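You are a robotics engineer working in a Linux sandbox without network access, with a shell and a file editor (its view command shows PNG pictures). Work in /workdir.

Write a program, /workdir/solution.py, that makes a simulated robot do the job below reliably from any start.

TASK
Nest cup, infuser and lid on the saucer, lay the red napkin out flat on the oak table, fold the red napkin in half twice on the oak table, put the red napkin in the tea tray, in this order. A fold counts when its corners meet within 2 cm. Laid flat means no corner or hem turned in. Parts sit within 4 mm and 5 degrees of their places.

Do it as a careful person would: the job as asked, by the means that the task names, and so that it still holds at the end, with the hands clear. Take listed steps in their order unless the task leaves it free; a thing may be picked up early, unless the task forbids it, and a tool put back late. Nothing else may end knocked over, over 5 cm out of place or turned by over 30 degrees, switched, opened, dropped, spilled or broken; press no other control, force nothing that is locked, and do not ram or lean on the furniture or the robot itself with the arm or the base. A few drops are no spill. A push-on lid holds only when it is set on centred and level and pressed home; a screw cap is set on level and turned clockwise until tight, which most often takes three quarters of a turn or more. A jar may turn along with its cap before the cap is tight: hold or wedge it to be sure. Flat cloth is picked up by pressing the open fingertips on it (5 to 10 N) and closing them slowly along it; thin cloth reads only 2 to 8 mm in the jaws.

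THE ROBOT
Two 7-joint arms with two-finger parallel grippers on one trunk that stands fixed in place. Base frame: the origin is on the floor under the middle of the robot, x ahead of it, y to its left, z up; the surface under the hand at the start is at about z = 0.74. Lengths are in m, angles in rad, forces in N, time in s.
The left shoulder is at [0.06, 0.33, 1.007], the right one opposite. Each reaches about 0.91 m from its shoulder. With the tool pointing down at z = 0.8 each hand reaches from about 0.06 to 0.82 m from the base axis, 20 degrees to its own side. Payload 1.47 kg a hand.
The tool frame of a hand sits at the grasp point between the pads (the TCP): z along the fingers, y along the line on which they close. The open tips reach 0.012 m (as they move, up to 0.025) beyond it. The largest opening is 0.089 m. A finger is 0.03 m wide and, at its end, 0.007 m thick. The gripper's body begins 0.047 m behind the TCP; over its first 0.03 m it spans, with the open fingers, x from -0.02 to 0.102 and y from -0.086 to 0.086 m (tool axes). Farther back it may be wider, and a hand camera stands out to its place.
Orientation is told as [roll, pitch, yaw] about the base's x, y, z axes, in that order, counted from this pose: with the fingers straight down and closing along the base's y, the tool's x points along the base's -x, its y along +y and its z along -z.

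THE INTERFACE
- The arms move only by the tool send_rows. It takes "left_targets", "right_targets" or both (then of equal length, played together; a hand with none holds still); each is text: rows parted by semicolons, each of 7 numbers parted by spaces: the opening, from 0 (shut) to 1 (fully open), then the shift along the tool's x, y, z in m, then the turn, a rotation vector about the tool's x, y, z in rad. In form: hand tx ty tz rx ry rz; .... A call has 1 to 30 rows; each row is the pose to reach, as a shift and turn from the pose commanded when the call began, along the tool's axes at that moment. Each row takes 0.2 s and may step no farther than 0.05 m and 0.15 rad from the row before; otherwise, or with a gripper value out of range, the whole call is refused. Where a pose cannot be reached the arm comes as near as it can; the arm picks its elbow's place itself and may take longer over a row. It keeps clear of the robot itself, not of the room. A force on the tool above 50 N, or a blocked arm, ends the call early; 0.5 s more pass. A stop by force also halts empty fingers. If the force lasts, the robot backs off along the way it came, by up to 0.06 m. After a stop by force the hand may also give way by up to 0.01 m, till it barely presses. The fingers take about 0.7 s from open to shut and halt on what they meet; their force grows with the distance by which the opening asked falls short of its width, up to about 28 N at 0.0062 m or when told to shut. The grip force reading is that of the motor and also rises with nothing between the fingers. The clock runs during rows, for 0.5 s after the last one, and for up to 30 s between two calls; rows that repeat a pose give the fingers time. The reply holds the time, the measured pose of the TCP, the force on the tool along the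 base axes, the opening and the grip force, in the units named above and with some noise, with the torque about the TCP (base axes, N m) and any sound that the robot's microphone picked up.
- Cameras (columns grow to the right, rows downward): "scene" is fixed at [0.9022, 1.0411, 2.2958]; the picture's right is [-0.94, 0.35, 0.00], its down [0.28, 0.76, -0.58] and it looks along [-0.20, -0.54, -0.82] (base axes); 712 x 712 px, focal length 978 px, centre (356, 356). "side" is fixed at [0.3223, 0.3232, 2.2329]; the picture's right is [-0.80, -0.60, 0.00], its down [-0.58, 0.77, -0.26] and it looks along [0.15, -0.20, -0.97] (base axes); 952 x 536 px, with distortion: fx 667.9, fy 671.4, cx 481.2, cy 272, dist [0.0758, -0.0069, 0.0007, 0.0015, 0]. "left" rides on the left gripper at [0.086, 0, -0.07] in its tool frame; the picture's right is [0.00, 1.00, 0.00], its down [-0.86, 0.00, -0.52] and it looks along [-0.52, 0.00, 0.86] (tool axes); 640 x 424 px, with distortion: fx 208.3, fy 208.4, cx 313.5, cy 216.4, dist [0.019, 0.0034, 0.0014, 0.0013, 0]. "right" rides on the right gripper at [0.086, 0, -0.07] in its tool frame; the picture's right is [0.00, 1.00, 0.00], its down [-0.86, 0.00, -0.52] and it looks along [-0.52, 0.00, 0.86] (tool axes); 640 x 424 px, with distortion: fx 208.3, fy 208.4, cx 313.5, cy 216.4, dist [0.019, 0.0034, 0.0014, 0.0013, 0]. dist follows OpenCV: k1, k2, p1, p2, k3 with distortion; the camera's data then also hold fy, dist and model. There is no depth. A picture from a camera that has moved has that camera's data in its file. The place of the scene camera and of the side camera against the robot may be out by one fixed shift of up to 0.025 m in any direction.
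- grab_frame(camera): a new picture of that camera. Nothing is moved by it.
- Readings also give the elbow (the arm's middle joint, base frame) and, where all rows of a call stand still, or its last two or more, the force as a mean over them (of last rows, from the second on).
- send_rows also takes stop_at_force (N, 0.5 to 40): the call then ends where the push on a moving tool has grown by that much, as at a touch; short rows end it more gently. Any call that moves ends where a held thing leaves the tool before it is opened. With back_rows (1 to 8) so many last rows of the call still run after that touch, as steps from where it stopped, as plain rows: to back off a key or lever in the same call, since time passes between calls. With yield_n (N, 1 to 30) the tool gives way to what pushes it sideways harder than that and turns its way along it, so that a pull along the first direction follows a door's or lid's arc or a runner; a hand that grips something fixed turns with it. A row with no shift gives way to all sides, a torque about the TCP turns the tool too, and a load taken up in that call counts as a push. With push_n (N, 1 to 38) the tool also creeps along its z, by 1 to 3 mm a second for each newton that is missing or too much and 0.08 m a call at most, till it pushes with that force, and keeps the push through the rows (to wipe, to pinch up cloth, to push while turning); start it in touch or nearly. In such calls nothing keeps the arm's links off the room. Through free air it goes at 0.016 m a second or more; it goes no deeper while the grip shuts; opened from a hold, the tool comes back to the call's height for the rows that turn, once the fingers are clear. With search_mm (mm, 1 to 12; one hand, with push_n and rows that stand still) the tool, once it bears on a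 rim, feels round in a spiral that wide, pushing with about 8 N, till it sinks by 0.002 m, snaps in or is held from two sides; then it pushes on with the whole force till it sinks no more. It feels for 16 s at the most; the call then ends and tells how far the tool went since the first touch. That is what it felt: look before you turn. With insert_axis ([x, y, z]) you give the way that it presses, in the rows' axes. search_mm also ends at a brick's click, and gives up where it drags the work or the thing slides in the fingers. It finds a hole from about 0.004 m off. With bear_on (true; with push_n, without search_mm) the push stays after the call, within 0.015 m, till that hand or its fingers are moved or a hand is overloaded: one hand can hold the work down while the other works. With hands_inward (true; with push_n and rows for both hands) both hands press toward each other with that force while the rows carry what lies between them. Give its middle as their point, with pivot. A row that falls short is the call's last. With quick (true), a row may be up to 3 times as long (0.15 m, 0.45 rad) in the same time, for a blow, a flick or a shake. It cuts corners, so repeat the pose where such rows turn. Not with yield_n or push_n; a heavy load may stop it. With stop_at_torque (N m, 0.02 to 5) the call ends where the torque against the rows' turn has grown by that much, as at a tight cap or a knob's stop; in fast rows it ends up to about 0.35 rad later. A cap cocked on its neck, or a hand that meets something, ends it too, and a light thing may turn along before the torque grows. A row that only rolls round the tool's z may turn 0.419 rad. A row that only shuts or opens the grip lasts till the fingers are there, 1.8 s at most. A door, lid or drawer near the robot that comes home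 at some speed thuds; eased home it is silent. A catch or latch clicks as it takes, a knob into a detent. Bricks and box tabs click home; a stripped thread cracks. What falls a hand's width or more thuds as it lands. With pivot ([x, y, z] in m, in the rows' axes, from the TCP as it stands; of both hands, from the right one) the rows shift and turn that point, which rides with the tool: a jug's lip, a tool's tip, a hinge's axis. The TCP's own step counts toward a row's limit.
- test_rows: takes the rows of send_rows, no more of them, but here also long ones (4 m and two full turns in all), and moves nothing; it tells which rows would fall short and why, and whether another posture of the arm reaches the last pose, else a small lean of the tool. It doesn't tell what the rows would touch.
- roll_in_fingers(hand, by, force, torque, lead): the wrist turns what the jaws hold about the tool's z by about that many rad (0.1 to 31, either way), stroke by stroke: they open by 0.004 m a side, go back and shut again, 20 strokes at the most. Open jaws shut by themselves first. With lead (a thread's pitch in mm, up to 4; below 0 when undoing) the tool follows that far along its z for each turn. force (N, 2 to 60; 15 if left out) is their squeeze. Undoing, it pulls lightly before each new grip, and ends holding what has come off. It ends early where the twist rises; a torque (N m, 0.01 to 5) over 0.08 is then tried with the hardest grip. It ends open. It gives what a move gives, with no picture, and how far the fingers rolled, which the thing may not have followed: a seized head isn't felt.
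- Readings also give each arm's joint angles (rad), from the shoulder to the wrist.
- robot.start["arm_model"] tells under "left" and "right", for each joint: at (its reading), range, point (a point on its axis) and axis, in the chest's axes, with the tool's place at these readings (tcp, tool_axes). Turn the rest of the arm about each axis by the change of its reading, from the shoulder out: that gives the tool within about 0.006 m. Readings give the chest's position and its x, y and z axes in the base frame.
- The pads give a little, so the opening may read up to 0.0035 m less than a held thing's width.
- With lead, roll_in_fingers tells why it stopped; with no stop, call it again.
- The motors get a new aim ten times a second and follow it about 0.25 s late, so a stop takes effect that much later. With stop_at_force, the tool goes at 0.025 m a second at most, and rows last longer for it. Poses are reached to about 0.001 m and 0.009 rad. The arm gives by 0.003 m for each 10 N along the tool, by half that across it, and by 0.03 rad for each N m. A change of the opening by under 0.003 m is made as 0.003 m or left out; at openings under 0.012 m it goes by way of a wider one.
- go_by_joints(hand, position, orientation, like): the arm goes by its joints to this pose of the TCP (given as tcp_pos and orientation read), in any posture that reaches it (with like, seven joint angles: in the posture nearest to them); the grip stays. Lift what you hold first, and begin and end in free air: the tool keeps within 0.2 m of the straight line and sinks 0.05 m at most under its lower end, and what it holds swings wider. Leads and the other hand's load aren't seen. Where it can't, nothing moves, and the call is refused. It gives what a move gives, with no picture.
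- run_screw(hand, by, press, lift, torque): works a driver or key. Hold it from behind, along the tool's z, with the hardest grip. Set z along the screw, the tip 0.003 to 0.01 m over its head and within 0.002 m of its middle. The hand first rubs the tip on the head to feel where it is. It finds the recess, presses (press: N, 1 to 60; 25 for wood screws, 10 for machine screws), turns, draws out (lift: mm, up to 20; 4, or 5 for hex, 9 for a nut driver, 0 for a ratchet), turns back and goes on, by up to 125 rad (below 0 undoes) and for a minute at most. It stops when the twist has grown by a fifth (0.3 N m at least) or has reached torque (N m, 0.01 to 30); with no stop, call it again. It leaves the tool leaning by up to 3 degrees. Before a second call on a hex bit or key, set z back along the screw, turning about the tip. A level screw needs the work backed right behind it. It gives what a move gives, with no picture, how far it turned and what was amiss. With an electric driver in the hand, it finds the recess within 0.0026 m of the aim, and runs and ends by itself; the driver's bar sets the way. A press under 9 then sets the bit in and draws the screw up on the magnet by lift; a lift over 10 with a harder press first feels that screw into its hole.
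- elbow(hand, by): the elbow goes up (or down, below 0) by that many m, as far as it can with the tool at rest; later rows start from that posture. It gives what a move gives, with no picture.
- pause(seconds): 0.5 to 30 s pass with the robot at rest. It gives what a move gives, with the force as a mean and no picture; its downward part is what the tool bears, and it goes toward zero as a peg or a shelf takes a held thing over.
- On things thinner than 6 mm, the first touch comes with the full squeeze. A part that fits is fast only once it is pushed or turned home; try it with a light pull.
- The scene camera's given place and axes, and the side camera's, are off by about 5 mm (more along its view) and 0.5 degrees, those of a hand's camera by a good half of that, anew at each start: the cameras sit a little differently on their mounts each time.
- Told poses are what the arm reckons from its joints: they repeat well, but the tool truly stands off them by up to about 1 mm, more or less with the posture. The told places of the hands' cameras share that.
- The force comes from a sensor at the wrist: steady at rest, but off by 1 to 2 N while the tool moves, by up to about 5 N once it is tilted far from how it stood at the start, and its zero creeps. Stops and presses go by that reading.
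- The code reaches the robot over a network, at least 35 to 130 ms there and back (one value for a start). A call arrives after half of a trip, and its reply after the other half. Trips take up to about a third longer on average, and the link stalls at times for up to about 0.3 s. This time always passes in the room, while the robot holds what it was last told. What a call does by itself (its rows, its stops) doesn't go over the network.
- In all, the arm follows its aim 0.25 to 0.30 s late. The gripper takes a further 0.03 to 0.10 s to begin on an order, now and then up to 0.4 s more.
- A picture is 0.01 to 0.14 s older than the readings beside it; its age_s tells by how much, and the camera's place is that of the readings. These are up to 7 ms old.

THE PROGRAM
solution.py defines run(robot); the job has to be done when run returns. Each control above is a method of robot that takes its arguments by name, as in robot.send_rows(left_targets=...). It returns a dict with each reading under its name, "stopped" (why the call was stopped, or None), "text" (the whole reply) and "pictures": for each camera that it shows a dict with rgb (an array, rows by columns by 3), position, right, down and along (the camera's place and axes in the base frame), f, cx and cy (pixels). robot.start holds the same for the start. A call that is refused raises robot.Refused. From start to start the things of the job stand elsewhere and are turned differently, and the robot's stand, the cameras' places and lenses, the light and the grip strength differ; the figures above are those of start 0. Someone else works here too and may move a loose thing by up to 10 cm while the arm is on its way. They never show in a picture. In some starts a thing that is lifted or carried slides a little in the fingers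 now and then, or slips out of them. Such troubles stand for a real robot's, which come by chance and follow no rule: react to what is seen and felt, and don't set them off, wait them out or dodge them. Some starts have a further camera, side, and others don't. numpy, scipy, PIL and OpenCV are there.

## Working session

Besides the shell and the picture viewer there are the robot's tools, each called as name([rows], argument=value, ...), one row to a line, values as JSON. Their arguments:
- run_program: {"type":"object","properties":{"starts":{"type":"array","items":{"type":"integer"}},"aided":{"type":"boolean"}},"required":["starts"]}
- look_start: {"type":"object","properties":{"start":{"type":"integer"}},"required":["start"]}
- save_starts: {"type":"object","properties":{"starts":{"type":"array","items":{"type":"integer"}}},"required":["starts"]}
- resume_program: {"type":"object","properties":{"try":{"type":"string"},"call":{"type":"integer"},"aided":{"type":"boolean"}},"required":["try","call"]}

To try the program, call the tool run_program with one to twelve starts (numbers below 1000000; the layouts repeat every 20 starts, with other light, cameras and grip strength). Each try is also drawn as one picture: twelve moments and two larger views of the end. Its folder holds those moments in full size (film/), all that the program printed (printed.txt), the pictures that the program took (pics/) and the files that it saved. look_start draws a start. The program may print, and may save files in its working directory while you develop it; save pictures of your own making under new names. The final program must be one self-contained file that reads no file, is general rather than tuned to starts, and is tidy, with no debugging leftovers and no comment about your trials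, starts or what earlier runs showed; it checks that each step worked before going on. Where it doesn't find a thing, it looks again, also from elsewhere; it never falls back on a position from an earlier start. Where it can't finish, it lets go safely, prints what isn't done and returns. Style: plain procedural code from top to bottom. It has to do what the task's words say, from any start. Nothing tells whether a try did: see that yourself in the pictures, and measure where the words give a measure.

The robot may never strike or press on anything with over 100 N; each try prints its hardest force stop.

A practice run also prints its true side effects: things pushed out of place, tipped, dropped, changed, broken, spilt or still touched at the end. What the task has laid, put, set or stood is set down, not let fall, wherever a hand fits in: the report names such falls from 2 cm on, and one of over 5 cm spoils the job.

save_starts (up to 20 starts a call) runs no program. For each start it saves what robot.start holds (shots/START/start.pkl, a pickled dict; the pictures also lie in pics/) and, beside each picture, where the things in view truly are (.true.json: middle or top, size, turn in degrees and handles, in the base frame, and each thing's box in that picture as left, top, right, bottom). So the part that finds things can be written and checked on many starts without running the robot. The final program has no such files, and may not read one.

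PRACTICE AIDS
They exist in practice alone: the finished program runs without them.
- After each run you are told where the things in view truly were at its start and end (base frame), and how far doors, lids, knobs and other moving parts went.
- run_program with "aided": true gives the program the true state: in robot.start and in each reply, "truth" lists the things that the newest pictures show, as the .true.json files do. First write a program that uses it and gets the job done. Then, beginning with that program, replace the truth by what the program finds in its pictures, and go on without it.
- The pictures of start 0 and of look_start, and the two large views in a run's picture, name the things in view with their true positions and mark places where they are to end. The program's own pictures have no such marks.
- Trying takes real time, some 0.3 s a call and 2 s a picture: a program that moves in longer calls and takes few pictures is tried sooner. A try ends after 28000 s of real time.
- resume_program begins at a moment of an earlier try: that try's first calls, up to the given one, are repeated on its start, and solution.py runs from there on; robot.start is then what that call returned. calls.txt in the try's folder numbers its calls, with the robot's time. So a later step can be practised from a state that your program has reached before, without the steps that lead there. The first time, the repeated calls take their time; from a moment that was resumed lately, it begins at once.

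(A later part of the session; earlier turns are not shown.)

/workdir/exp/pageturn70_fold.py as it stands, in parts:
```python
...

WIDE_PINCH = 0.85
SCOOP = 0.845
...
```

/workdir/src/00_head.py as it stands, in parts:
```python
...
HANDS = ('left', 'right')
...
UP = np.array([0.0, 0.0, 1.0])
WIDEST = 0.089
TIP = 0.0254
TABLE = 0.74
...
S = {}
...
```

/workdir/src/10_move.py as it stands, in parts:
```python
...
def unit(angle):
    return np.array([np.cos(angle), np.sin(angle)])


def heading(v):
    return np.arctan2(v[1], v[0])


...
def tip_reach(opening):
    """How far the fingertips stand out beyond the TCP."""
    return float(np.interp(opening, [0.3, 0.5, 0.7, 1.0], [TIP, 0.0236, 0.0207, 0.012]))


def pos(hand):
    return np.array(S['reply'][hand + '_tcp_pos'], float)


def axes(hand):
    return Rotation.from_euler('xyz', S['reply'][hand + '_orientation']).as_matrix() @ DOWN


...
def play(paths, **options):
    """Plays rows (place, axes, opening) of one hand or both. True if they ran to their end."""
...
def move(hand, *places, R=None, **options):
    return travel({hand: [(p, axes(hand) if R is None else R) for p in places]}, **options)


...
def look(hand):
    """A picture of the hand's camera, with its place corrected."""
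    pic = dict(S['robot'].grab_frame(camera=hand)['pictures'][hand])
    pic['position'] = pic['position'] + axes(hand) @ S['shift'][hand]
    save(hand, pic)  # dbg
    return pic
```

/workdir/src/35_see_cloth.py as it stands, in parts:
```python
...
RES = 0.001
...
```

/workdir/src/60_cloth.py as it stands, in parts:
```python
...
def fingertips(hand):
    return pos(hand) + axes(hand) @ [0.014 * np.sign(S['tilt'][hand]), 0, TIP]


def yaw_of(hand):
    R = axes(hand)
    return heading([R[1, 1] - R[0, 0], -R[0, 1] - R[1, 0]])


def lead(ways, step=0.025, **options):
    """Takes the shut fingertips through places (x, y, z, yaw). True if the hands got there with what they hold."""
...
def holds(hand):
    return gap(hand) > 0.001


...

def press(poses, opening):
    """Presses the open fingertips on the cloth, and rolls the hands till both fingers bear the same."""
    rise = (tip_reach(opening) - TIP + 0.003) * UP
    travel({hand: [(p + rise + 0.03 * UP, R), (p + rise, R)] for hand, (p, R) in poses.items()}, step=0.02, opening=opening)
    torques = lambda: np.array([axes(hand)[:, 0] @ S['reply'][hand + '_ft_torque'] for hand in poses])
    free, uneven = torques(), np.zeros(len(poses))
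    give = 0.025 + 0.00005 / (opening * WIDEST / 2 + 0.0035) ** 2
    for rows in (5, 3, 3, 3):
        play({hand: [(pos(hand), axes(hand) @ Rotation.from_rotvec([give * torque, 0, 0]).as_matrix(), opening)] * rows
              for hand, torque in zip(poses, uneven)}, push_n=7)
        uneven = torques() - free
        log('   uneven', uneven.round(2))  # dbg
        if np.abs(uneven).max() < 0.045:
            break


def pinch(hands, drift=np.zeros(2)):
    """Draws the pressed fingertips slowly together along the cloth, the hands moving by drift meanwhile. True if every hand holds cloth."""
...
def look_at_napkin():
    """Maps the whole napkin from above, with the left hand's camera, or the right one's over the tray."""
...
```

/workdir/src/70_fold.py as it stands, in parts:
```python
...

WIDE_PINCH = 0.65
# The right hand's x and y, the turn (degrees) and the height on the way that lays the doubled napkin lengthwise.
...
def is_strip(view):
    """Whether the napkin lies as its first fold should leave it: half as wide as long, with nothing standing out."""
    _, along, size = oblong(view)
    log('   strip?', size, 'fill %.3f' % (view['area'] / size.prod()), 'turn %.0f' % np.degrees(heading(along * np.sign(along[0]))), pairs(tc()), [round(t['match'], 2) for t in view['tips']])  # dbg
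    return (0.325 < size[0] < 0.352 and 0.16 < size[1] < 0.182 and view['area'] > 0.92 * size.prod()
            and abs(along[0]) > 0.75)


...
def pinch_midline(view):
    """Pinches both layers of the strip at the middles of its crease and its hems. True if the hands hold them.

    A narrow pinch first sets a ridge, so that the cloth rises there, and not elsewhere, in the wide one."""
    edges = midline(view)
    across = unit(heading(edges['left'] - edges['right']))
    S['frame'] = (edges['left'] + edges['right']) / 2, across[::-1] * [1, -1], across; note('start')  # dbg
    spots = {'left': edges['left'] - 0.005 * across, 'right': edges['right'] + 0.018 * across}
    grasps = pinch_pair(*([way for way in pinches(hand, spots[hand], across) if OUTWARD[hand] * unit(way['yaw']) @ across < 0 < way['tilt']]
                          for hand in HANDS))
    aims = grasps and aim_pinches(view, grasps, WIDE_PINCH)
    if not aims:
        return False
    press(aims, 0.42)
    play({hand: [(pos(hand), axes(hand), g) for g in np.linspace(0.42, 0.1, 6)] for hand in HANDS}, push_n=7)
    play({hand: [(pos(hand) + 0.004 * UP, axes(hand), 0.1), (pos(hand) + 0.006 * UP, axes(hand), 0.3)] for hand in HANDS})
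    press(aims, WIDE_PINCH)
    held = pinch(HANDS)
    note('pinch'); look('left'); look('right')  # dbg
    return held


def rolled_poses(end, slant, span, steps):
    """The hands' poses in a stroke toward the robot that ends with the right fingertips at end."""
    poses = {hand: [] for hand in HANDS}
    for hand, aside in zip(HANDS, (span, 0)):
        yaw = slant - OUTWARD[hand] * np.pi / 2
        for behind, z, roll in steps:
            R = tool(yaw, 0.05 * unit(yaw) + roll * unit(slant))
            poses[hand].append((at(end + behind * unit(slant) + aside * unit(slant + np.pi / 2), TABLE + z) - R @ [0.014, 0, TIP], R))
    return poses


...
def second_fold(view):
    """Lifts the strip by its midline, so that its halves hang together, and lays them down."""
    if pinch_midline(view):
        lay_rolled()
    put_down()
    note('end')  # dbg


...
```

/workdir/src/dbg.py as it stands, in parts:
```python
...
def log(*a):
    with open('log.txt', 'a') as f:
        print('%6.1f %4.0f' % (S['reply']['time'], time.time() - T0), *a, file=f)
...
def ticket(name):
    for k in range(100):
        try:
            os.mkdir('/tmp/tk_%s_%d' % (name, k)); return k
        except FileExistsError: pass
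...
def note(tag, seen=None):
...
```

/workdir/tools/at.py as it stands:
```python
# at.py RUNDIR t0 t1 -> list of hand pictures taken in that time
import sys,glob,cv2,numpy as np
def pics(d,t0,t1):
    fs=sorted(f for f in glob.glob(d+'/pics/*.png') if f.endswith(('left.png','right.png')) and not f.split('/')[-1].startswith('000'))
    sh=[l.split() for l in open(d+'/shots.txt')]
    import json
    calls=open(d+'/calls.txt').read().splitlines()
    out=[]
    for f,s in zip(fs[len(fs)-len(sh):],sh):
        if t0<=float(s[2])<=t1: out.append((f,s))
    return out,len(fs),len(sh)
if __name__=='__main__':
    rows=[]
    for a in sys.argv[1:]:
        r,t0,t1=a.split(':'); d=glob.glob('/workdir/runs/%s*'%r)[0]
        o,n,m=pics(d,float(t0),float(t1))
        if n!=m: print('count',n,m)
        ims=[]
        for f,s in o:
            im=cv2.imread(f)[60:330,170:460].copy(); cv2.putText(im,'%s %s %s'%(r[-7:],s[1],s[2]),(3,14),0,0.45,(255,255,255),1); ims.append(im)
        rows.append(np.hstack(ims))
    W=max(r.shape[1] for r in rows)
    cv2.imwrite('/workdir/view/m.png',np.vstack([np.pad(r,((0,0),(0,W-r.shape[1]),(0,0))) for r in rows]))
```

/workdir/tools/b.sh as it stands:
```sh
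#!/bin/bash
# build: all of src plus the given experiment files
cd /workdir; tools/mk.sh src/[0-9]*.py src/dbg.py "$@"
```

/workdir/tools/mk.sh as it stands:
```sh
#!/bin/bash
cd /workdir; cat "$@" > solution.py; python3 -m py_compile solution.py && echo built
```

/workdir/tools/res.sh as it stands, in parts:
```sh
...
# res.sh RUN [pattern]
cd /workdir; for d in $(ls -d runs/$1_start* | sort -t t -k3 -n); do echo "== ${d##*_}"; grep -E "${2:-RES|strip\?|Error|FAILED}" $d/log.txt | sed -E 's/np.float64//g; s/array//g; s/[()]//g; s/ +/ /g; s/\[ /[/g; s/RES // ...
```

View /workdir/view/m.png

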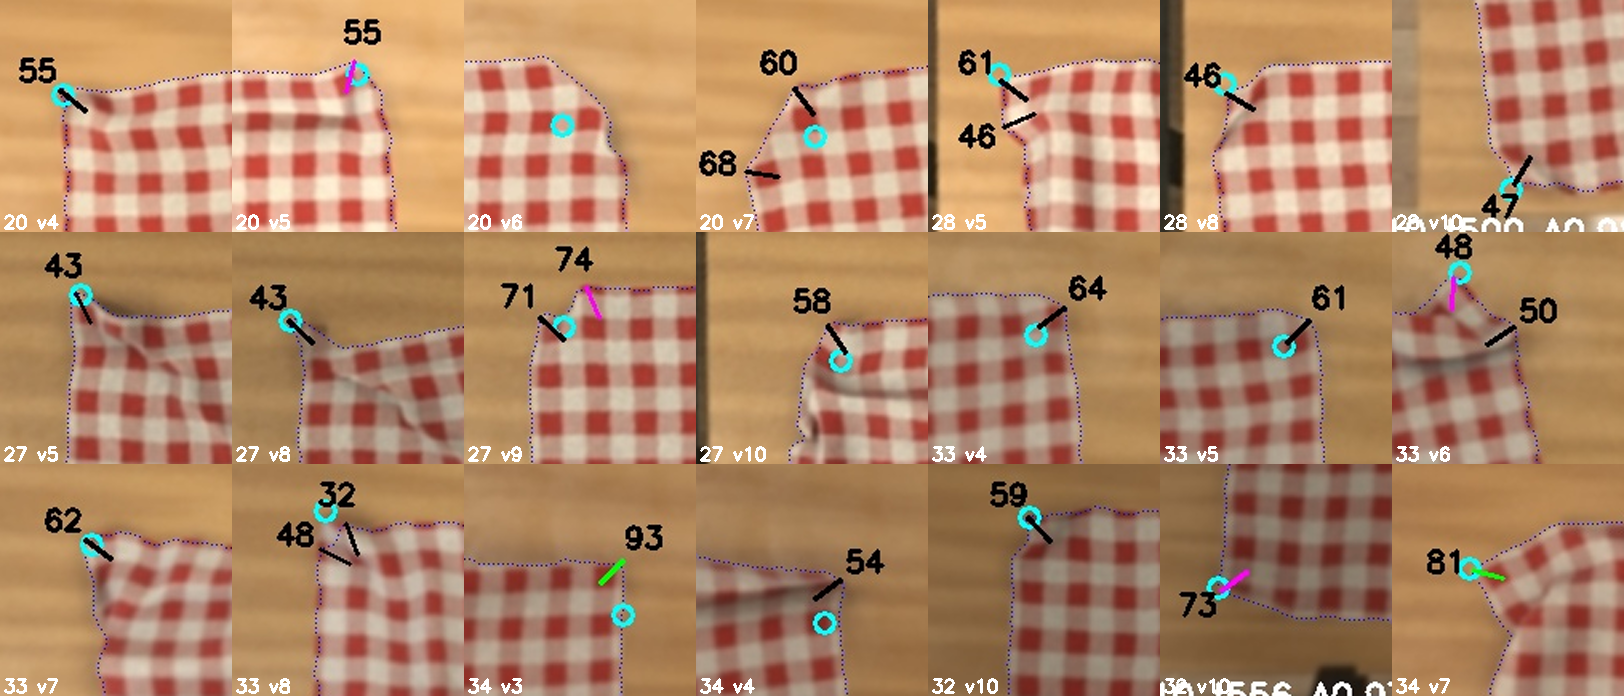

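```bash
cd /workdir && for d in $(ls -d runs/1[4-8]*); do if grep -q "RES hang" $d/log.txt 2>/dev/null && grep -q "RES start" $d/log.txt; then python - $d <<'E'
import sys,re
d=sys.argv[1]; out=[d[5:].replace('_start','s')]
seen=set()
for l in open(d+'/log.txt'):
    m=re.search(r'RES (\w+) a \[(.*?)\] s \[(.*?)\] z \[(.*?)\] max (\d+)',l)
    if not m or m[1] in seen or m[1] in('carry',): continue
    seen.add(m[1]); a,s,z=([int(x) for x in m[k].split()] for k in (2,3,4))
    if m[1] in('pinch','deeper'): out.append('%s %d/%d h%d'%(m[1][0],a[1]-a[0],a[3]-a[2],(338-a[3]+a[0])/2))
    if m[1]=='hang': out.append('hang %d/%d'%(z[1]-z[0],z[2]-z[3]))
    if m[1]=='end': out.append('END %s TB %d/%d s %d/%d halves %d'%(m[5],a[1]-a[0],a[2]-a[3],s[1]-s[0],s[2]-s[3],(a[2]+a[3]-a[0]-a[1])/2))
print(' | '.join(out))
E
fi; done; ls -t exp | head -12
```

```text
142s16 | p 7/14 h30 | hang 6/12 | END 55 TB -1/28 s -2/6 halves 35
143s16 | p 8/13 h26 | hang 15/9 | END 34 TB 17/26 s 16/18 halves 6
158s16 | p -5/9 h28 | hang 5/12 | END 68 TB 15/18 s 5/10 halves 3
158s2 | p 3/8 h29 | hang 3/12 | END 33 TB -3/26 s 2/20 halves 15
158s6 | p -6/13 h22 | END 341 TB -6/-11 s -6/0 halves 332 | hang 10/13
159s16 | p 0/8 h33 | hang 7/19
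165s16 | p 1/4 h13 | hang 20/25 | END 98 TB 0/18 s 64/79 halves -42
166s16 | p 0/4 h14 | d -3/47 h76 | hang 5/47 | END 89 TB 26/22 s 22/59 halves -20
180s2 | p 4/5 h32 | d 4/10 h48 | hang 14/22 | END 25 TB 18/18 s 12/11 halves 3
180s3 | p 4/3 h38 | d 3/2 h57 | hang 4/8 | END 13 TB 8/5 s 4/5 halves -4
180s4 | p 2/0 h39 | d 2/5 h50 | hang 10/18 | END 64 TB 21/17 s 6/19 halves -8
180s5 | p 1/2 h36 | d 1/3 h55 | hang 7/7 | END 11 TB 11/3 s 2/0 halves -3
180s6 | p 3/0 h41 | d 11/-5 h60 | hang 26/5 | END 40 TB 32/3 s 21/0 halves 17
182s4 | p -1/-1 h37 | hang 4/-17 | END 29 TB 4/-13 s 1/-16 halves -9
183s4 | p -4/-10 h43 | hang 3/-16 | END 23 TB 5/-15 s 0/-14 halves -2
188s20 | p 10/30 h26 | hang 20/41 | END 41 TB 23/39 s 18/-11 halves 3
188s27 | p 6/21 h25 | hang 18/28 | END 43 TB 24/12 s 13/3 halves -25
188s32 | p 10/10 h26 | hang 18/21 | END 31 TB 24/17 s 11/11 halves -6
188s33 | p 12/10 h24 | hang 20/8 | END 47 TB -7/-14 s 35/35 halves -14
188s34 | p 8/2 h34 | hang 20/7 | END 42 TB 40/3 s -10/4 halves -7
w1.py
p4.py
p3.py
p2.py
p1.py
su6.py
su.py
su2.py
su4.py
m14.py
m13.py
ridge2_70_fold.py
```

```bash
cd /workdir && cat exp/su16.py exp/su2.py exp/su6.py exp/su4.py exp/p3.py exp/p4.py tools/su.py; grep -n "grab_frame" runs/188_start32/calls.txt | awk 'NR>0' | sed -n '30,44p' | cut -c1-100; head -3 runs/158_start2/calls.txt runs/158_start6/calls.txt | cut -c1-150
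```

```text
def resume(robot):
    setup(robot, 0.542, 0.347, [0.529, 0.049], [0.487, -0.103, 75.0]); S['tray side'] = 0.1525
    S['shift'] = {h: np.array(v) for h, v in SH.items()}
def run(robot):
    resume(robot); guarded(job, robot)
SH = {'right': [-0.00189, -0.00084, 0.00044], 'left': [0.00115, 0.00199, -1e-05]}
def resume(robot):
    setup(robot, 0.392, 0.1031, [0.3354, -0.4188], [0.485, -0.355, 22.500000000000004]); S['tray side'] = -0.14687847132956205
    S['shift'] = {h: np.array(v) for h, v in {'right': [0.00198, 0.00419, -0.00293], 'left': [-0.002, 0.00129, 0.00094]}.items()}
def run(robot):
    resume(robot); guarded(job, robot)
def resume(robot):
    setup(robot, 0.594, 0.195, [0.3276, -0.184], [0.49, -0.185, 0.0]); S['tray side'] = -0.05499999999999994
    S['shift'] = {h: np.array(v) for h, v in {'right': [-0.00647, 0.00041, 0.003], 'left': [-0.00206, 0.0022, 0.00175]}.items()}
def run(robot):
    resume(robot); guarded(job, robot)
def resume(robot):
    setup(robot, 0.55, 0.2497, [0.6839, -0.148], [0.535, -0.195, 18.0]); S['tray side'] = -0.0002887441753920833
    S['shift'] = {h: np.array(v) for h, v in {'right': [-0.0012, -0.0017, 0.00217], 'left': [-0.00311, 0.00368, 0.00947]}.items()}
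def run(robot):
    resume(robot); guarded(job, robot)
CASES = [dict(), dict(), dict()]
def job(robot):
    k = ticket('p3a'); S.update(CASES[k]); log('RES case', CASES[k])
    S['napkin'] = np.array([0.53 + 0.01 * k, 0.13]); S['fold side'] = -unit(0.3)
    view = look_at_napkin(); is_packet(view); carry_to_tray(view)
    R = tool(np.pi, (0.22, 0))
    go('right', at(S['napkin'], 1.05) - R @ [0.086, 0, -0.07], R); look('right')
CASES = [(-0.04, -0.06, 0.7, 7), (-0.02, -0.06, 0.7, 5)]
def job(robot):
    k = ticket('p4b'); a0, drag, op, push = CASES[k]; log('RES case', CASES[k])
    hand = 'right'; goal = np.array([0.4114, -0.2352]); way = -unit(np.radians(18)); yaw = yaw_of(hand)
    S['frame'] = goal, -way, way[::-1] * [1, -1]; S['opening'][hand] = 0.7
    yaw = min((yaw + np.pi / 2, yaw - np.pi / 2), key=lambda y: abs(wrist_turn(hand, goal, y)))
    p, R = tips_at(hand, at(goal + a0 * way, TRAY_FLOOR), yaw)
    move(hand, p + 0.05 * UP, R=R, opening=op); look(hand)
    move(hand, p - 0.003 * UP, step=0.01); look(hand)
    play({hand: [(pos(hand) + at(d * way, 0), R, op) for d in [0] * 4 + list(np.linspace(0, drag, 8))]}, push_n=push); look(hand)
    move(hand, pos(hand) + 0.04 * UP, step=0.02); note('end')
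    R = tool(np.pi, (0.22, 0))
    move(hand, at(goal, 0.95)); go('right', at(goal - 0.03 * way, 1.02) - R @ [0.086, 0, -0.07], R); look('right')
# su.py RUN : writes exp/su.py with the survey results of that run
import sys,re,numpy as np
d='/workdir/runs/'+sys.argv[1]
l=[x for x in open(d+'/log.txt') if ' lane ' in x][0].split('lane')[1]
v=[float(x) for x in re.findall(r'-?\d+\.?\d*',l)]
sh={}
for x in open(d+'/shots.txt'):
    x=x.split(); sh[x[1]]=[round(float(k),5) for k in x[3:6]]
open('/workdir/exp/su.py','w').write('''def resume(robot):
    setup(robot, %r, %r, %r, %r); S['tray side'] = %r
    S['shift'] = {h: np.array(v) for h, v in %r.items()}
def run(robot):
    resume(robot); guarded(job, robot)
''' % (v[2], round(v[0],4), v[3:5], v[5:8], v[1], sh))
101:101 158.1 s grab_frame
119:119 193.7 s grab_frame
120:120 194.1 s grab_frame
121:121 194.2 s grab_frame
124:124 198.2 s grab_frame
127:127 201.8 s grab_frame
145:145 243.7 s grab_frame
146:146 244.0 s grab_frame
147:147 244.2 s grab_frame
148:148 244.3 s grab_frame
151:151 247.8 s grab_frame
154:154 252.8 s grab_frame
170:170 289.4 s grab_frame
171:171 289.7 s grab_frame
172:172 289.9 s grab_frame
==> runs/158_start2/calls.txt <==
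1 0.9 s send_rows
2 4.1 s go_by_joints
3 10.0 s go_by_joints

==> runs/158_start6/calls.txt <==
1 0.9 s send_rows
2 2.8 s send_rows
3 6.3 s go_by_joints
```

```bash
cd /workdir && python - <<'E'
def sub(f, a, b):
    s=open(f).read(); assert s.count(a)==1, (f,a); open(f,'w').write(s.replace(a,b))
sub('src/60_cloth.py','''    torques = lambda: np.array([axes(hand)[:, 0] @ S['reply'][hand + '_ft_torque'] for hand in poses])
    free, uneven = torques(), np.zeros(len(poses))
    give = 0.025 + 0.00005 / (opening * WIDEST / 2 + 0.0035) ** 2
    for rows in (5, 3, 3, 3):
        play({hand: [(pos(hand), axes(hand) @ Rotation.from_rotvec([give * torque, 0, 0]).as_matrix(), opening)] * rows
              for hand, torque in zip(poses, uneven)}, push_n=7)
        uneven = torques() - free
        log('   uneven', uneven.round(2))  # dbg
        if np.abs(uneven).max() < 0.045:
            break
''','''    S['unloaded'] = {hand: roll_torque(hand) for hand in poses}
    play({hand: [(pos(hand), axes(hand), opening)] * 5 for hand in poses}, push_n=7)
    balance(list(poses))


def balance(hands):
    """Rolls the pressing hands till both fingers of each bear the same."""
    for _ in range(3):
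        uneven = {hand: roll_torque(hand) - S['unloaded'][hand] for hand in hands}
        log('   uneven', np.round(list(uneven.values()), 2))  # dbg
        if max(map(abs, uneven.values())) < 0.045:
            return
        give = 0.025 + 0.00005 / (S['opening'][hands[0]] * WIDEST / 2 + 0.0035) ** 2
        play({hand: [(pos(hand), axes(hand) @ Rotation.from_rotvec([give * torque, 0, 0]).as_matrix(), S['opening'][hand])] * 3
              for hand, torque in uneven.items()}, push_n=7)
''')
sub('src/60_cloth.py','''def press(poses, opening):
    """Presses the open fingertips on the cloth, and rolls the hands till both fingers bear the same."""''','''def roll_torque(hand):
    return axes(hand)[:, 0] @ S['reply'][hand + '_ft_torque']


def press(poses, opening):
    """Presses the open fingertips evenly on the cloth."""''')
sub('src/70_fold.py','''    play({hand: [(pos(hand), axes(hand), g) for g in np.linspace(0.42, 0.1, 6)] for hand in HANDS}, push_n=7)
    play({hand: [(pos(hand) + 0.004 * UP, axes(hand), 0.1), (pos(hand) + 0.006 * UP, axes(hand), 0.3)] for hand in HANDS})
    press(aims, WIDE_PINCH)
''','''    play({hand: [(pos(hand), axes(hand), g) for g in [*np.linspace(0.36, 0.1, 5), *S.get('squeeze', [])]] for hand in HANDS}, push_n=7)
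    if S.get('verbose'): note('seed'); look('left')  # dbg
    wide = S.get('wide', WIDE_PINCH)
    play({hand: [(pos(hand) - (TIP - tip_reach(g)) * UP, axes(hand), g) for g in [*np.linspace(0.16, wide, 10), wide, wide]] for hand in HANDS}, push_n=7)
    balance(HANDS)
    if S.get('verbose'): note('ironed'); look('left'); look('right')  # dbg
''')
sub('src/70_fold.py','WIDE_PINCH = 0.65','WIDE_PINCH = 0.85')
E
cat > exp/q1.py <<'E'
CASES = [dict(), dict(squeeze=[0, 0]), dict(wide=0.97), dict()]
def job(robot):
    k = ticket('q1'); S.update(CASES[k], verbose=True); log('RES case', CASES[k])
    S['napkin'] = np.array([0.48, S['lane']])
    view = look_at_napkin(); is_strip(view); second_fold(view)
E
tools/b.sh exp/su16.py exp/q1.py
```

```text
built
```

resume_program(try="116_start16", call=122, aided=true)

```text
start 16: the program ran to its end; ended at 259 s after 41 calls; force stops 0; side effects: none; picture: runs/189_start16/film.png
truly, at the start (base frame, m): green cup middle [0.439, -0.069, 0.783], turned 75.0 degrees; steel infuser middle [0.545, -0.098, 0.777], turned 75.0 degrees; green lid middle [0.466, -0.18, 0.761], turned 75.0 degrees; red napkin middle [0.625, 0.385, 0.756], its own corners [[0.659, 0.438, 0.74], [0.722, 0.393, 0.747], [0.698, 0.253, 0.741], [0.494, 0.433, 0.741]], 34% lying open; oak table top [0.624, -0.085, 0.74], turned 90.0 degrees; tea tray top [0.487, -0.103, 0.746], turned -105.0 degrees; tea tray middle [0.487, -0.103, 0.751], turned -105.0 degrees; saucer middle [0.529, 0.049, 0.752], turned 75.0 degrees
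truly, at the end (base frame, m): green cup middle [0.439, -0.069, 0.783], turned 75.0 degrees; steel infuser middle [0.545, -0.098, 0.777], turned 75.0 degrees; green lid middle [0.466, -0.18, 0.761], turned 75.0 degrees; red napkin middle [0.522, 0.261, 0.745], its own corners [[0.571, 0.301, 0.741], [0.563, 0.28, 0.741], [0.584, 0.344, 0.741], [0.561, 0.373, 0.741]], 29% lying open; oak table top [0.624, -0.085, 0.74], turned 90.0 degrees; tea tray top [0.487, -0.103, 0.746], turned -105.0 degrees; saucer middle [0.529, 0.049, 0.752], turned 75.0 degrees; tea tray middle [0.487, -0.103, 0.751], turned -105.0 degrees
```

```bash
cd /workdir; grep -E "RES|uneven|stop|strip|Error" runs/189*/log.txt | sed -E 's/array//g; s/np.float64//g' | cut -c1-150; python tools/at.py 189:0:9999
```

```text
 205.0  317 RES case {}
 206.1  320    strip? [0.3404 0.1709] fill 0.962 turn 14 [  5.  10. 333. 333. 338. 338.] [0.92, 0.77, 0.9, 0.84]
 206.1  321 RES start a [-169 -168  165  169] s [76 70 81 80] z [ 1 10  1  1] max 338 tip [-63  61] 0.0424 0.0421
 218.7  332    uneven [-0.05 -0.11]
 220.0  335    uneven [-0.1  -0.04]
 221.2  338    uneven [-0.03  0.02]
 223.9  346 RES seed a [-153 -152  153  164] s [78 74 79 73] z [1 7 2 1] max 316 tip [ 2 71] 0.0073 0.0075
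 228.4  358    uneven [-0.01 -0.11]
 229.6  361    uneven [-0.02 -0.11]
 230.9  364    uneven [-0.05 -0.06]
 232.2  368 RES ironed a [-162 -162  162  173] s [76 70 85 80] z [ 1 11  2  1] max 336 tip [ 1 72] 0.0764 0.0772
 239.0  391 RES pinch a [-148 -146  135  149] s [65 56 84 79] z [ 1 10  2  1] max 296 tip [ 0 73] 0.0125 0.0029
 245.0  414 RES hang a [-119 -149 -188 -126] s [ 65 120 152  84] z [ 1  5 27  1] max 114 tip [-170  139] 0.0021 0.0029
 251.3  439 RES down a [-114 -145 -125 -125] s [ 64 124 155  83] z [1 1 1 1] max 92 tip [  0 139] 0.0021 0.0029
 258.4  453 RES end a [-114 -144 -126 -125] s [ 64 124 156  83] z [1 1 1 1] max 93 tip [-20 139] 0.0221 0.0216
```

View /workdir/view/m.png

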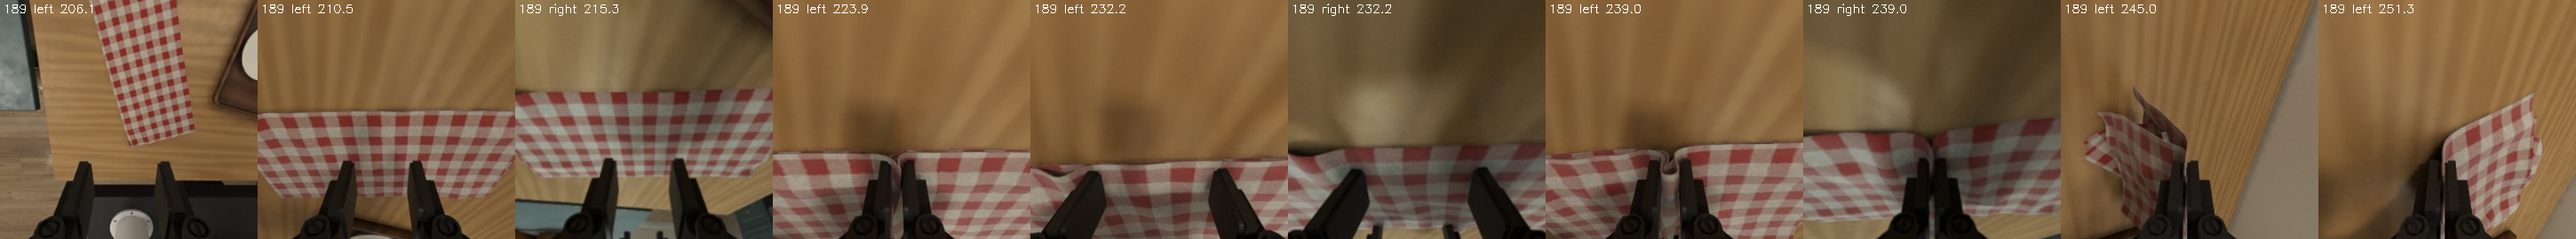

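```bash
cd /workdir && python - <<'E'
s=open('src/70_fold.py').read()
i=s.index("    if S.get('verbose'): note('seed')"); j=s.index("    held = pinch(HANDS)")
s=s[:i]+'''    if S.get('verbose'): note('seed'); look('left')  # dbg
    unloaded = dict(S['unloaded'])
    for hand in S.get('turns', HANDS):
        play({hand: [(pos(hand) + 0.004 * UP, axes(hand), 0.1), (pos(hand) + 0.006 * UP, axes(hand), 0.3)]})
        press({hand: (aims[hand][0], axes(hand))}, S.get('wide', WIDE_PINCH))
        if S.get('verbose'): note(hand); look('left')  # dbg
'''+s[j:]
s=s.replace("    unloaded = dict(S['unloaded'])\n","").replace('WIDE_PINCH = 0.85','WIDE_PINCH = 0.8')
open('src/70_fold.py','w').write(s)
E
cat > exp/q1.py <<'E'
CASES = [dict(), dict(turns=HANDS[::-1]), dict(wide=0.65), dict()]
def job(robot):
    k = ticket('q1b'); S.update(CASES[k], verbose=True); log('RES case', CASES[k])
    S['napkin'] = np.array([0.48, S['lane']])
    view = look_at_napkin(); is_strip(view); second_fold(view)
E
tools/b.sh exp/su16.py exp/q1.py
cat > tools/r.sh <<'E'
#!/bin/bash
# r.sh RUN : the RES lines of a run
grep -E "RES|stop:|strip\?|Error|FAILED" /workdir/runs/$1*/log.txt | sed -E 's/array//g; s/np.float64//g' | cut -c1-${2:-140}
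E
chmod +x tools/r.sh
```

```text
built
```

resume_program(try="116_start16", call=122, aided=true)

```text
start 16: the program ran to its end; ended at 269 s after 46 calls; force stops 0; side effects: none; picture: runs/190_start16/film.png
truly, at the start (base frame, m): green cup middle [0.439, -0.069, 0.783], turned 75.0 degrees; steel infuser middle [0.545, -0.098, 0.777], turned 75.0 degrees; green lid middle [0.466, -0.18, 0.761], turned 75.0 degrees; red napkin middle [0.625, 0.385, 0.756], its own corners [[0.659, 0.438, 0.74], [0.722, 0.393, 0.747], [0.698, 0.253, 0.741], [0.494, 0.433, 0.741]], 34% lying open; oak table top [0.624, -0.085, 0.74], turned 90.0 degrees; tea tray top [0.487, -0.103, 0.746], turned -105.0 degrees; tea tray middle [0.487, -0.103, 0.751], turned -105.0 degrees; saucer middle [0.529, 0.049, 0.752], turned 75.0 degrees
truly, at the end (base frame, m): green cup middle [0.439, -0.069, 0.783], turned 75.0 degrees; steel infuser middle [0.545, -0.098, 0.777], turned 75.0 degrees; green lid middle [0.466, -0.18, 0.761], turned 75.0 degrees; red napkin middle [0.505, 0.259, 0.744], its own corners [[0.579, 0.338, 0.747], [0.568, 0.296, 0.741], [0.572, 0.334, 0.747], [0.559, 0.353, 0.749]], 28% lying open; oak table top [0.624, -0.085, 0.74], turned 90.0 degrees; tea tray top [0.487, -0.103, 0.746], turned -105.0 degrees; saucer middle [0.529, 0.049, 0.752], turned 75.0 degrees; tea tray middle [0.487, -0.103, 0.751], turned -105.0 degrees
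```

```bash
cd /workdir; tools/r.sh 190; python tools/at.py 190:220:9999
```

```text
 205.0    1 RES case {}
 206.1    4    strip? [0.3405 0.1711] fill 0.961 turn 14 [  5.  10. 333. 333. 338. 338.] [0.93, 0.77, 0.9, 0.84]
 206.1    4 RES start a [-169 -168  164  169] s [76 70 81 80] z [ 1 10  1  1] max 338 tip [-63  61] 0.0424 0.0421
 224.7   34 RES seed a [-152 -149  151  156] s [76 71 81 79] z [ 1 10  1  1] max 308 tip [ 2 73] 0.0073 0.0068
 232.3   55 RES left a [-153 -151  154  157] s [72 66 76 74] z [ 1 11  1  1] max 311 tip [ 0 74] 0.0712 0.0065
 238.8   75 RES right a [-154 -153  155  159] s [75 70 80 77] z [ 1 10  1  1] max 314 tip [ 0 74] 0.0712 0.072
 250.2  118 RES pinch a [-138 -134  116  131] s [69 65 74 70] z [ 1 10  2  1] max 269 tip [-1 74] 0.0029 0.0036
 256.1  161 RES hang a [-162 -166 -191 -189] s [ 95 110 133 116] z [ 1  2 38 17] max 61 tip [-170  141] 0.0023 0.0031
 262.2  191 RES down a [-121 -131 -120 -137] s [ 79 116 136 118] z [ 1  8 11  9] max 58 tip [  0 141] 0.0029 0.0031
 269.3  207 RES end a [-121 -131 -121 -138] s [ 79 116 136 119] z [1 7 9 7] max 58 tip [-20 141] 0.0229 0.0224
```

View /workdir/view/m.png

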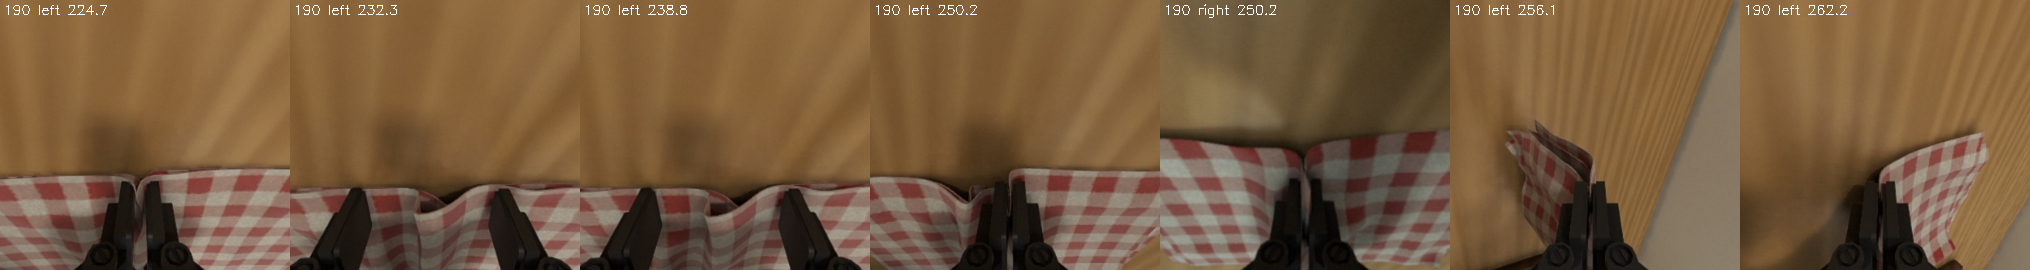

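```bash
cd /workdir && sed -i "s/edges\['left'\] - 0.005 \* across/edges['left'] - S.get('hem', 0.014) * across/" src/70_fold.py && cat > exp/q1.py <<'E'
CASES = [dict(), dict(turns=HANDS[::-1]), dict(wide=0.65), dict()]
def job(robot):
    k = ticket('q1c'); S.update(CASES[k], verbose=True); log('RES case', CASES[k])
    S['napkin'] = np.array([0.48, S['lane']])
    view = look_at_napkin(); is_strip(view); second_fold(view)
E
tools/b.sh exp/su16.py exp/q1.py; grep uneven runs/190*/log.txt; grep -h "hem" exp/m1[0-4].py exp/p[12].py | head -8 | cut -c1-220
```

```text
built
 219.5   20    uneven [-0.04 -0.15]
 220.8   23    uneven [-0.06  0.05]
 222.1   26    uneven [0.01 0.02]
 229.8   48    uneven [0.13]
 231.1   51    uneven [-0.06]
 232.3   54    uneven [0.01]
 238.8   74    uneven [0.]
# quarter turns of the pinched edge from the hems' end, share of the closing made by the outer finger, opening
    hems = max((unit(heading(along) + k * np.pi / 2) for k in range(4)), key=lambda way: way @ unit(SLANT))
    outward = unit(heading(hems) + k * np.pi / 2); left = outward[::-1] * [-1, 1]
    S['frame'] = middle, hems, hems[::-1] * [-1, 1]; note('carry')
    hems = max((unit(heading(along) + k * np.pi / 2) for k in range(4)), key=lambda way: way @ unit(SLANT))
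    outward = -hems; left = outward[::-1] * [-1, 1]
    S['frame'] = middle, hems, hems[::-1] * [-1, 1]; note('carry')
    lead({hand: [(*(spot + 0.03 * hems), TABLE + 0.1, yaw)]}); lead(places([(-0.17, 0.17), (-0.17, 0.135)]), hold=1); note('hang')
```

resume_program(try="116_start16", call=122, aided=true)

```text
start 16: the program ran to its end; ended at 269 s after 45 calls; force stops 0; side effects: none; picture: runs/191_start16/film.png
truly, at the start (base frame, m): green cup middle [0.439, -0.069, 0.783], turned 75.0 degrees; steel infuser middle [0.545, -0.098, 0.777], turned 75.0 degrees; green lid middle [0.466, -0.18, 0.761], turned 75.0 degrees; red napkin middle [0.625, 0.385, 0.756], its own corners [[0.659, 0.438, 0.74], [0.722, 0.393, 0.747], [0.698, 0.253, 0.741], [0.494, 0.433, 0.741]], 34% lying open; oak table top [0.624, -0.085, 0.74], turned 90.0 degrees; tea tray top [0.487, -0.103, 0.746], turned -105.0 degrees; tea tray middle [0.487, -0.103, 0.751], turned -105.0 degrees; saucer middle [0.529, 0.049, 0.752], turned 75.0 degrees
truly, at the end (base frame, m): green cup middle [0.439, -0.069, 0.783], turned 75.0 degrees; steel infuser middle [0.545, -0.098, 0.777], turned 75.0 degrees; green lid middle [0.466, -0.18, 0.761], turned 75.0 degrees; red napkin middle [0.501, 0.275, 0.743], its own corners [[0.567, 0.371, 0.741], [0.587, 0.349, 0.741], [0.565, 0.356, 0.741], [0.553, 0.375, 0.741]], 28% lying open; oak table top [0.624, -0.085, 0.74], turned 90.0 degrees; tea tray top [0.487, -0.103, 0.746], turned -105.0 degrees; saucer middle [0.529, 0.049, 0.752], turned 75.0 degrees; tea tray middle [0.487, -0.103, 0.751], turned -105.0 degrees
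```

```bash
cd /workdir; tools/r.sh 191; python tools/at.py 191:220:9999
```

```text
 205.0    1 RES case {}
 206.1    5    strip? [0.3405 0.1711] fill 0.961 turn 14 [  5.  10. 333. 333. 338. 338.] [0.93, 0.77, 0.9, 0.84]
 206.1    6 RES start a [-169 -168  164  169] s [76 70 81 80] z [ 1 10  1  1] max 338 tip [-63  61] 0.0424 0.0421
 225.3   62 RES seed a [-153 -152  148  160] s [79 74 82 77] z [1 9 2 1] max 313 tip [ 0 63] 0.0073 0.0065
 230.2   78 RES left a [-155 -154  153  164] s [76 71 78 72] z [ 1 10  2  1] max 319 tip [ 0 63] 0.0715 0.0065
 236.1   97 RES right a [-155 -154  156  167] s [77 72 77 71] z [ 1 10  2  1] max 322 tip [ 0 63] 0.0715 0.0699
 249.0  141 RES pinch a [-140 -132  108  133] s [67 67 88 79] z [1 7 2 1] max 273 tip [-1 64] 0.0029 0.0036
 255.0  174 RES hang a [-164 -156 -174 -167] s [122 132 155 144] z [ 3 25 43 22] max 53 tip [-170  130] 0.0029 0.0031
 261.4  206 RES down a [-147 -126 -114 -129] s [128 140 161 153] z [1 1 1 1] max 46 tip [ -1 130] 0.0029 0.0031
 268.4  223 RES end a [-148 -127 -118 -131] s [128 139 159 153] z [1 1 1 1] max 43 tip [-19 130] 0.0221 0.0224
```

View /workdir/view/m.png

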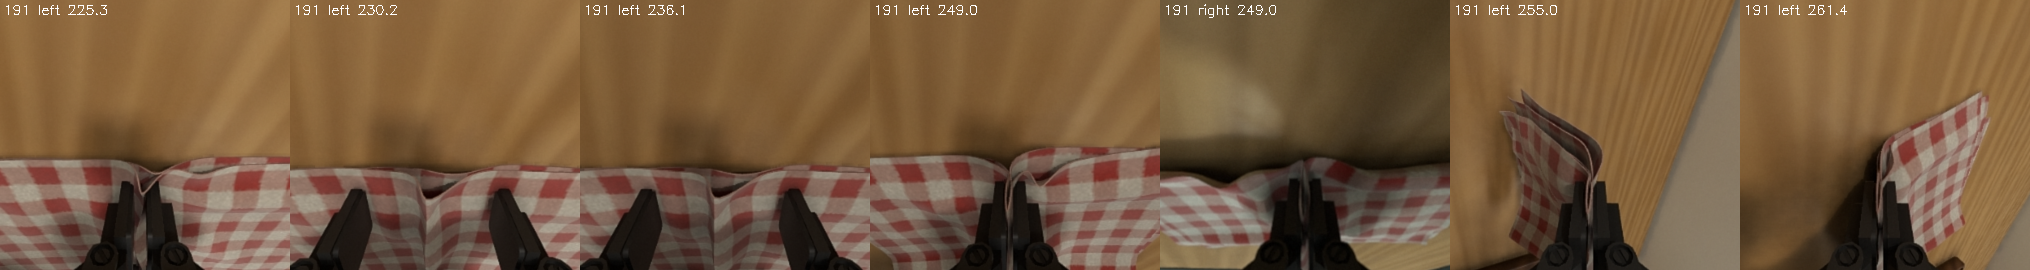

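```bash
cd /workdir && tail -22 runs/191_start16/calls.txt | head -12 | cut -c1-80; cat > exp/q2.py <<'E'
def job(robot):
    k = ticket('q2'); log('RES case', k)
    for h in HANDS: S['tilt'][h] = 0.2; S['opening'][h] = 0.8
    a = unit(heading(fingertips('left') - fingertips('right')))
    S['frame'] = (fingertips('left') + fingertips('right'))[:2] / 2, a[::-1] * [1, -1], a
    def rep(tag):
        note(tag)
        log('RES   ', *[(h[0], (axes(h).T @ S['reply'][h + '_wrist_force']).round(1), round(roll_torque(h), 3), round(pos(h)[2], 4)) for h in HANDS])
    rep('start')
    for g in (0.8, 0.68, 0.56, 0.44, 0.32, 0.2):
        play({h: [(pos(h), axes(h), x) for x in (g - 0.06, g - 0.12)] for h in HANDS}, push_n=7)
        rep('g%d' % (100 * g - 12)); look('left')
E
tools/b.sh exp/su16.py exp/q2.py
```

```text
146 230.4 s grab_frame
147 232.0 s send_rows
148 233.6 s send_rows
149 236.1 s send_rows
150 236.2 s grab_frame
151 236.3 s grab_frame
152 247.2 s send_rows
153 249.0 s send_rows
154 249.1 s grab_frame
155 249.2 s grab_frame
156 249.3 s grab_frame
157 251.8 s send_rows
built
```

resume_program(try="191_start16", call=151, aided=true)

```text
start 16: the program ran to its end; ended at 248 s after 19 calls; force stops 0; side effects: napkin is still touched; picture: runs/192_start16/film.png
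truly, at the start (base frame, m): green cup middle [0.439, -0.069, 0.783], turned 75.0 degrees; steel infuser middle [0.545, -0.098, 0.777], turned 75.0 degrees; green lid middle [0.466, -0.18, 0.761], turned 75.0 degrees; red napkin middle [0.625, 0.385, 0.756], its own corners [[0.659, 0.438, 0.74], [0.722, 0.393, 0.747], [0.698, 0.253, 0.741], [0.494, 0.433, 0.741]], 34% lying open; oak table top [0.624, -0.085, 0.74], turned 90.0 degrees; tea tray top [0.487, -0.103, 0.746], turned -105.0 degrees; tea tray middle [0.487, -0.103, 0.751], turned -105.0 degrees; saucer middle [0.529, 0.049, 0.752], turned 75.0 degrees
truly, at the end (base frame, m): green cup middle [0.439, -0.069, 0.783], turned 75.0 degrees; steel infuser middle [0.545, -0.098, 0.777], turned 75.0 degrees; green lid middle [0.466, -0.18, 0.761], turned 75.0 degrees; red napkin middle [0.494, 0.306, 0.745], its own corners [[0.608, 0.417, 0.741], [0.344, 0.345, 0.741], [0.351, 0.346, 0.748], [0.585, 0.419, 0.742]], 40% lying open; oak table top [0.624, -0.085, 0.74], turned 90.0 degrees; tea tray top [0.487, -0.103, 0.746], turned -105.0 degrees; saucer middle [0.529, 0.049, 0.752], turned 75.0 degrees; tea tray middle [0.487, -0.103, 0.751], turned -105.0 degrees
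```

```bash
cd /workdir; tools/r.sh 192 170; python tools/at.py 192:220:9999
```

```text
 236.3   70 RES case 0
 236.3   71 RES start a [-154 -154  168  157] s [79 73 69 75] z [ 1 10  1  2] max 322 tip [ 0 63] 0.0715 0.0699
 236.3   71 RES    ('l', ([-0.9, -0.5, -5.8]), (0.063), (0.7625)) ('r', ([-2.5,  0.6, -6.7]), (0.078), (0.7633))
 237.9   79 RES g68 a [-149 -149  166  152] s [81 77 71 76] z [1 9 1 2] max 315 tip [ 1 63] 0.0595 0.0585
 237.9   79 RES    ('l', ([-1.3, -0.5, -8.1]), (0.216), (0.7655)) ('r', ([-3.8, -0.4, -7.1]), (0.122), (0.7661))
 239.8   86 RES g56 a [-143 -143  160  145] s [81 76 73 79] z [1 9 1 2] max 303 tip [ 1 63] 0.0481 0.0481
 239.8   86 RES    ('l', ([-2.5, -0.7, -8. ]), (0.212), (0.7672)) ('r', ([-3.5, -0.9, -7.7]), (0.169), (0.768))
 241.5   92 RES g44 a [-137 -138  154  140] s [80 75 73 79] z [1 9 1 2] max 292 tip [ 1 64] 0.0372 0.0372
 241.5   92 RES    ('l', ([-1.7, -0.7, -6.8]), (0.129), (0.7684)) ('r', ([-4.1, -0.8, -7.3]), (0.164), (0.7694))
 243.2  101 RES g32 a [-132 -132  150  133] s [82 77 73 79] z [1 9 1 2] max 282 tip [ 1 64] 0.0265 0.0273
 243.2  101 RES    ('l', ([-2.1, -1.3, -7.9]), (0.146), (0.769)) ('r', ([-4.4, -0.6, -6.7]), (0.034), (0.7697))
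 245.8  113 RES g20 a [-129 -127  144  127] s [80 78 75 82] z [1 9 1 2] max 274 tip [ 1 64] 0.0161 0.0179
 245.8  113 RES    ('l', ([-1.4, -0.4, -7.3]), (0.012), (0.7693)) ('r', ([-2.8,  0.4, -7.1]), (-0.055), (0.7688))
 247.5  123 RES g8 a [-134 -127  140  118] s [77 77 81 88] z [1 8 1 2] max 274 tip [ 2 64] 0.0068 0.0083
 247.5  123 RES    ('l', ([-1.1,  0.2, -6.4]), (-0.066), (0.7691)) ('r', ([-3.4,  0.2, -7.4]), (-0.068), (0.7696))
count 7 6
```

View /workdir/view/m.png

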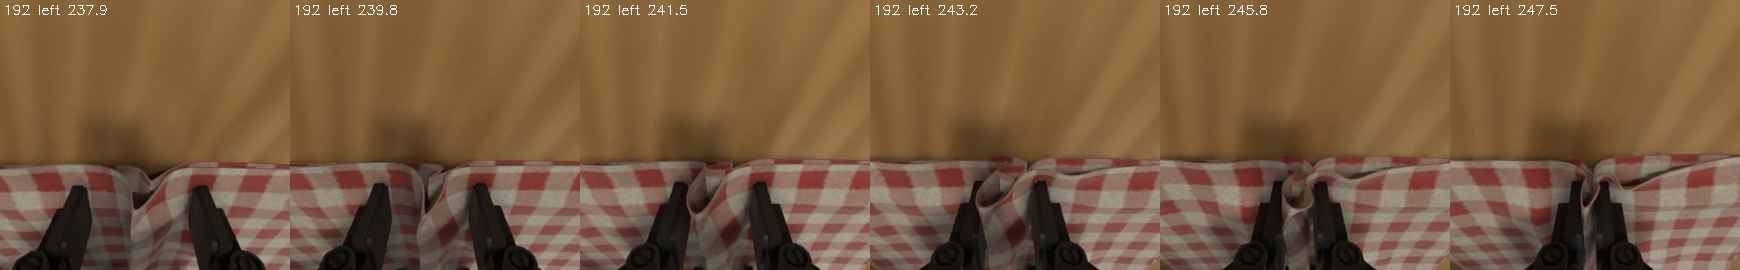

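```bash
cd /workdir && python - <<'E'
s=open('src/70_fold.py').read()
i=s.index("    press(aims, 0.42)"); j=s.index("def rolled_poses")
s=s[:i]+'''    press({'right': aims['right']}, S.get('narrow', 0.42))
    if not pinch(['right']):
        return False
    if S.get('raise'): move('right', pos('right') + S['raise'] * UP, step=0.006)
    if S.get('verbose'): note('right'); look('left'); look('right')  # dbg
    press({'left': aims['left']}, S.get('wide', WIDE_PINCH))
    if S.get('verbose'): note('pressed'); look('left')  # dbg
    if not pinch(['left']):
        return False
    note('pinch'); look('left'); look('right')  # dbg
    lead({hand: [(*fingertips(hand)[:2], TABLE + z, yaw_of(hand))] for hand, z in zip(HANDS, (0.025, 0.043))}, step=0.01)
    p, R = pos('right'), axes('right')
    play({'right': [(p, R, 0.3)] + [(p - 0.018 * UP, R, g) for g in (0.3, 0.3, 0.1, 0, 0)]})
    note('deeper'); look('right')  # dbg
    return all(holds(hand) for hand in HANDS)


'''+s[j:]
s=s.replace("S.get('hem', 0.014)","S.get('hem', 0.011)")
open('src/70_fold.py','w').write(s)
E
cat > exp/q1.py <<'E'
CASES = [dict(), dict(), dict(wide=0.65), dict()]
def job(robot):
    k = ticket('q1d'); S.update(CASES[k], verbose=True); log('RES case', CASES[k])
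    S['napkin'] = np.array([0.48, S['lane']])
    view = look_at_napkin(); is_strip(view); second_fold(view)
E
tools/b.sh exp/su16.py exp/q1.py
```

```text
built
```

resume_program(try="116_start16", call=122, aided=true)

```text
start 16: the program ran to its end; ended at 268 s after 45 calls; force stops 0; side effects: none; picture: runs/193_start16/film.png
truly, at the start (base frame, m): green cup middle [0.439, -0.069, 0.783], turned 75.0 degrees; steel infuser middle [0.545, -0.098, 0.777], turned 75.0 degrees; green lid middle [0.466, -0.18, 0.761], turned 75.0 degrees; red napkin middle [0.625, 0.385, 0.756], its own corners [[0.659, 0.438, 0.74], [0.722, 0.393, 0.747], [0.698, 0.253, 0.741], [0.494, 0.433, 0.741]], 34% lying open; oak table top [0.624, -0.085, 0.74], turned 90.0 degrees; tea tray top [0.487, -0.103, 0.746], turned -105.0 degrees; tea tray middle [0.487, -0.103, 0.751], turned -105.0 degrees; saucer middle [0.529, 0.049, 0.752], turned 75.0 degrees
truly, at the end (base frame, m): green cup middle [0.439, -0.069, 0.783], turned 75.0 degrees; steel infuser middle [0.545, -0.098, 0.777], turned 75.0 degrees; green lid middle [0.466, -0.18, 0.761], turned 75.0 degrees; red napkin middle [0.51, 0.27, 0.743], its own corners [[0.588, 0.355, 0.741], [0.584, 0.356, 0.741], [0.56, 0.364, 0.741], [0.569, 0.362, 0.743]], 27% lying open; oak table top [0.624, -0.085, 0.74], turned 90.0 degrees; tea tray top [0.487, -0.103, 0.746], turned -105.0 degrees; saucer middle [0.529, 0.049, 0.752], turned 75.0 degrees; tea tray middle [0.487, -0.103, 0.751], turned -105.0 degrees
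```

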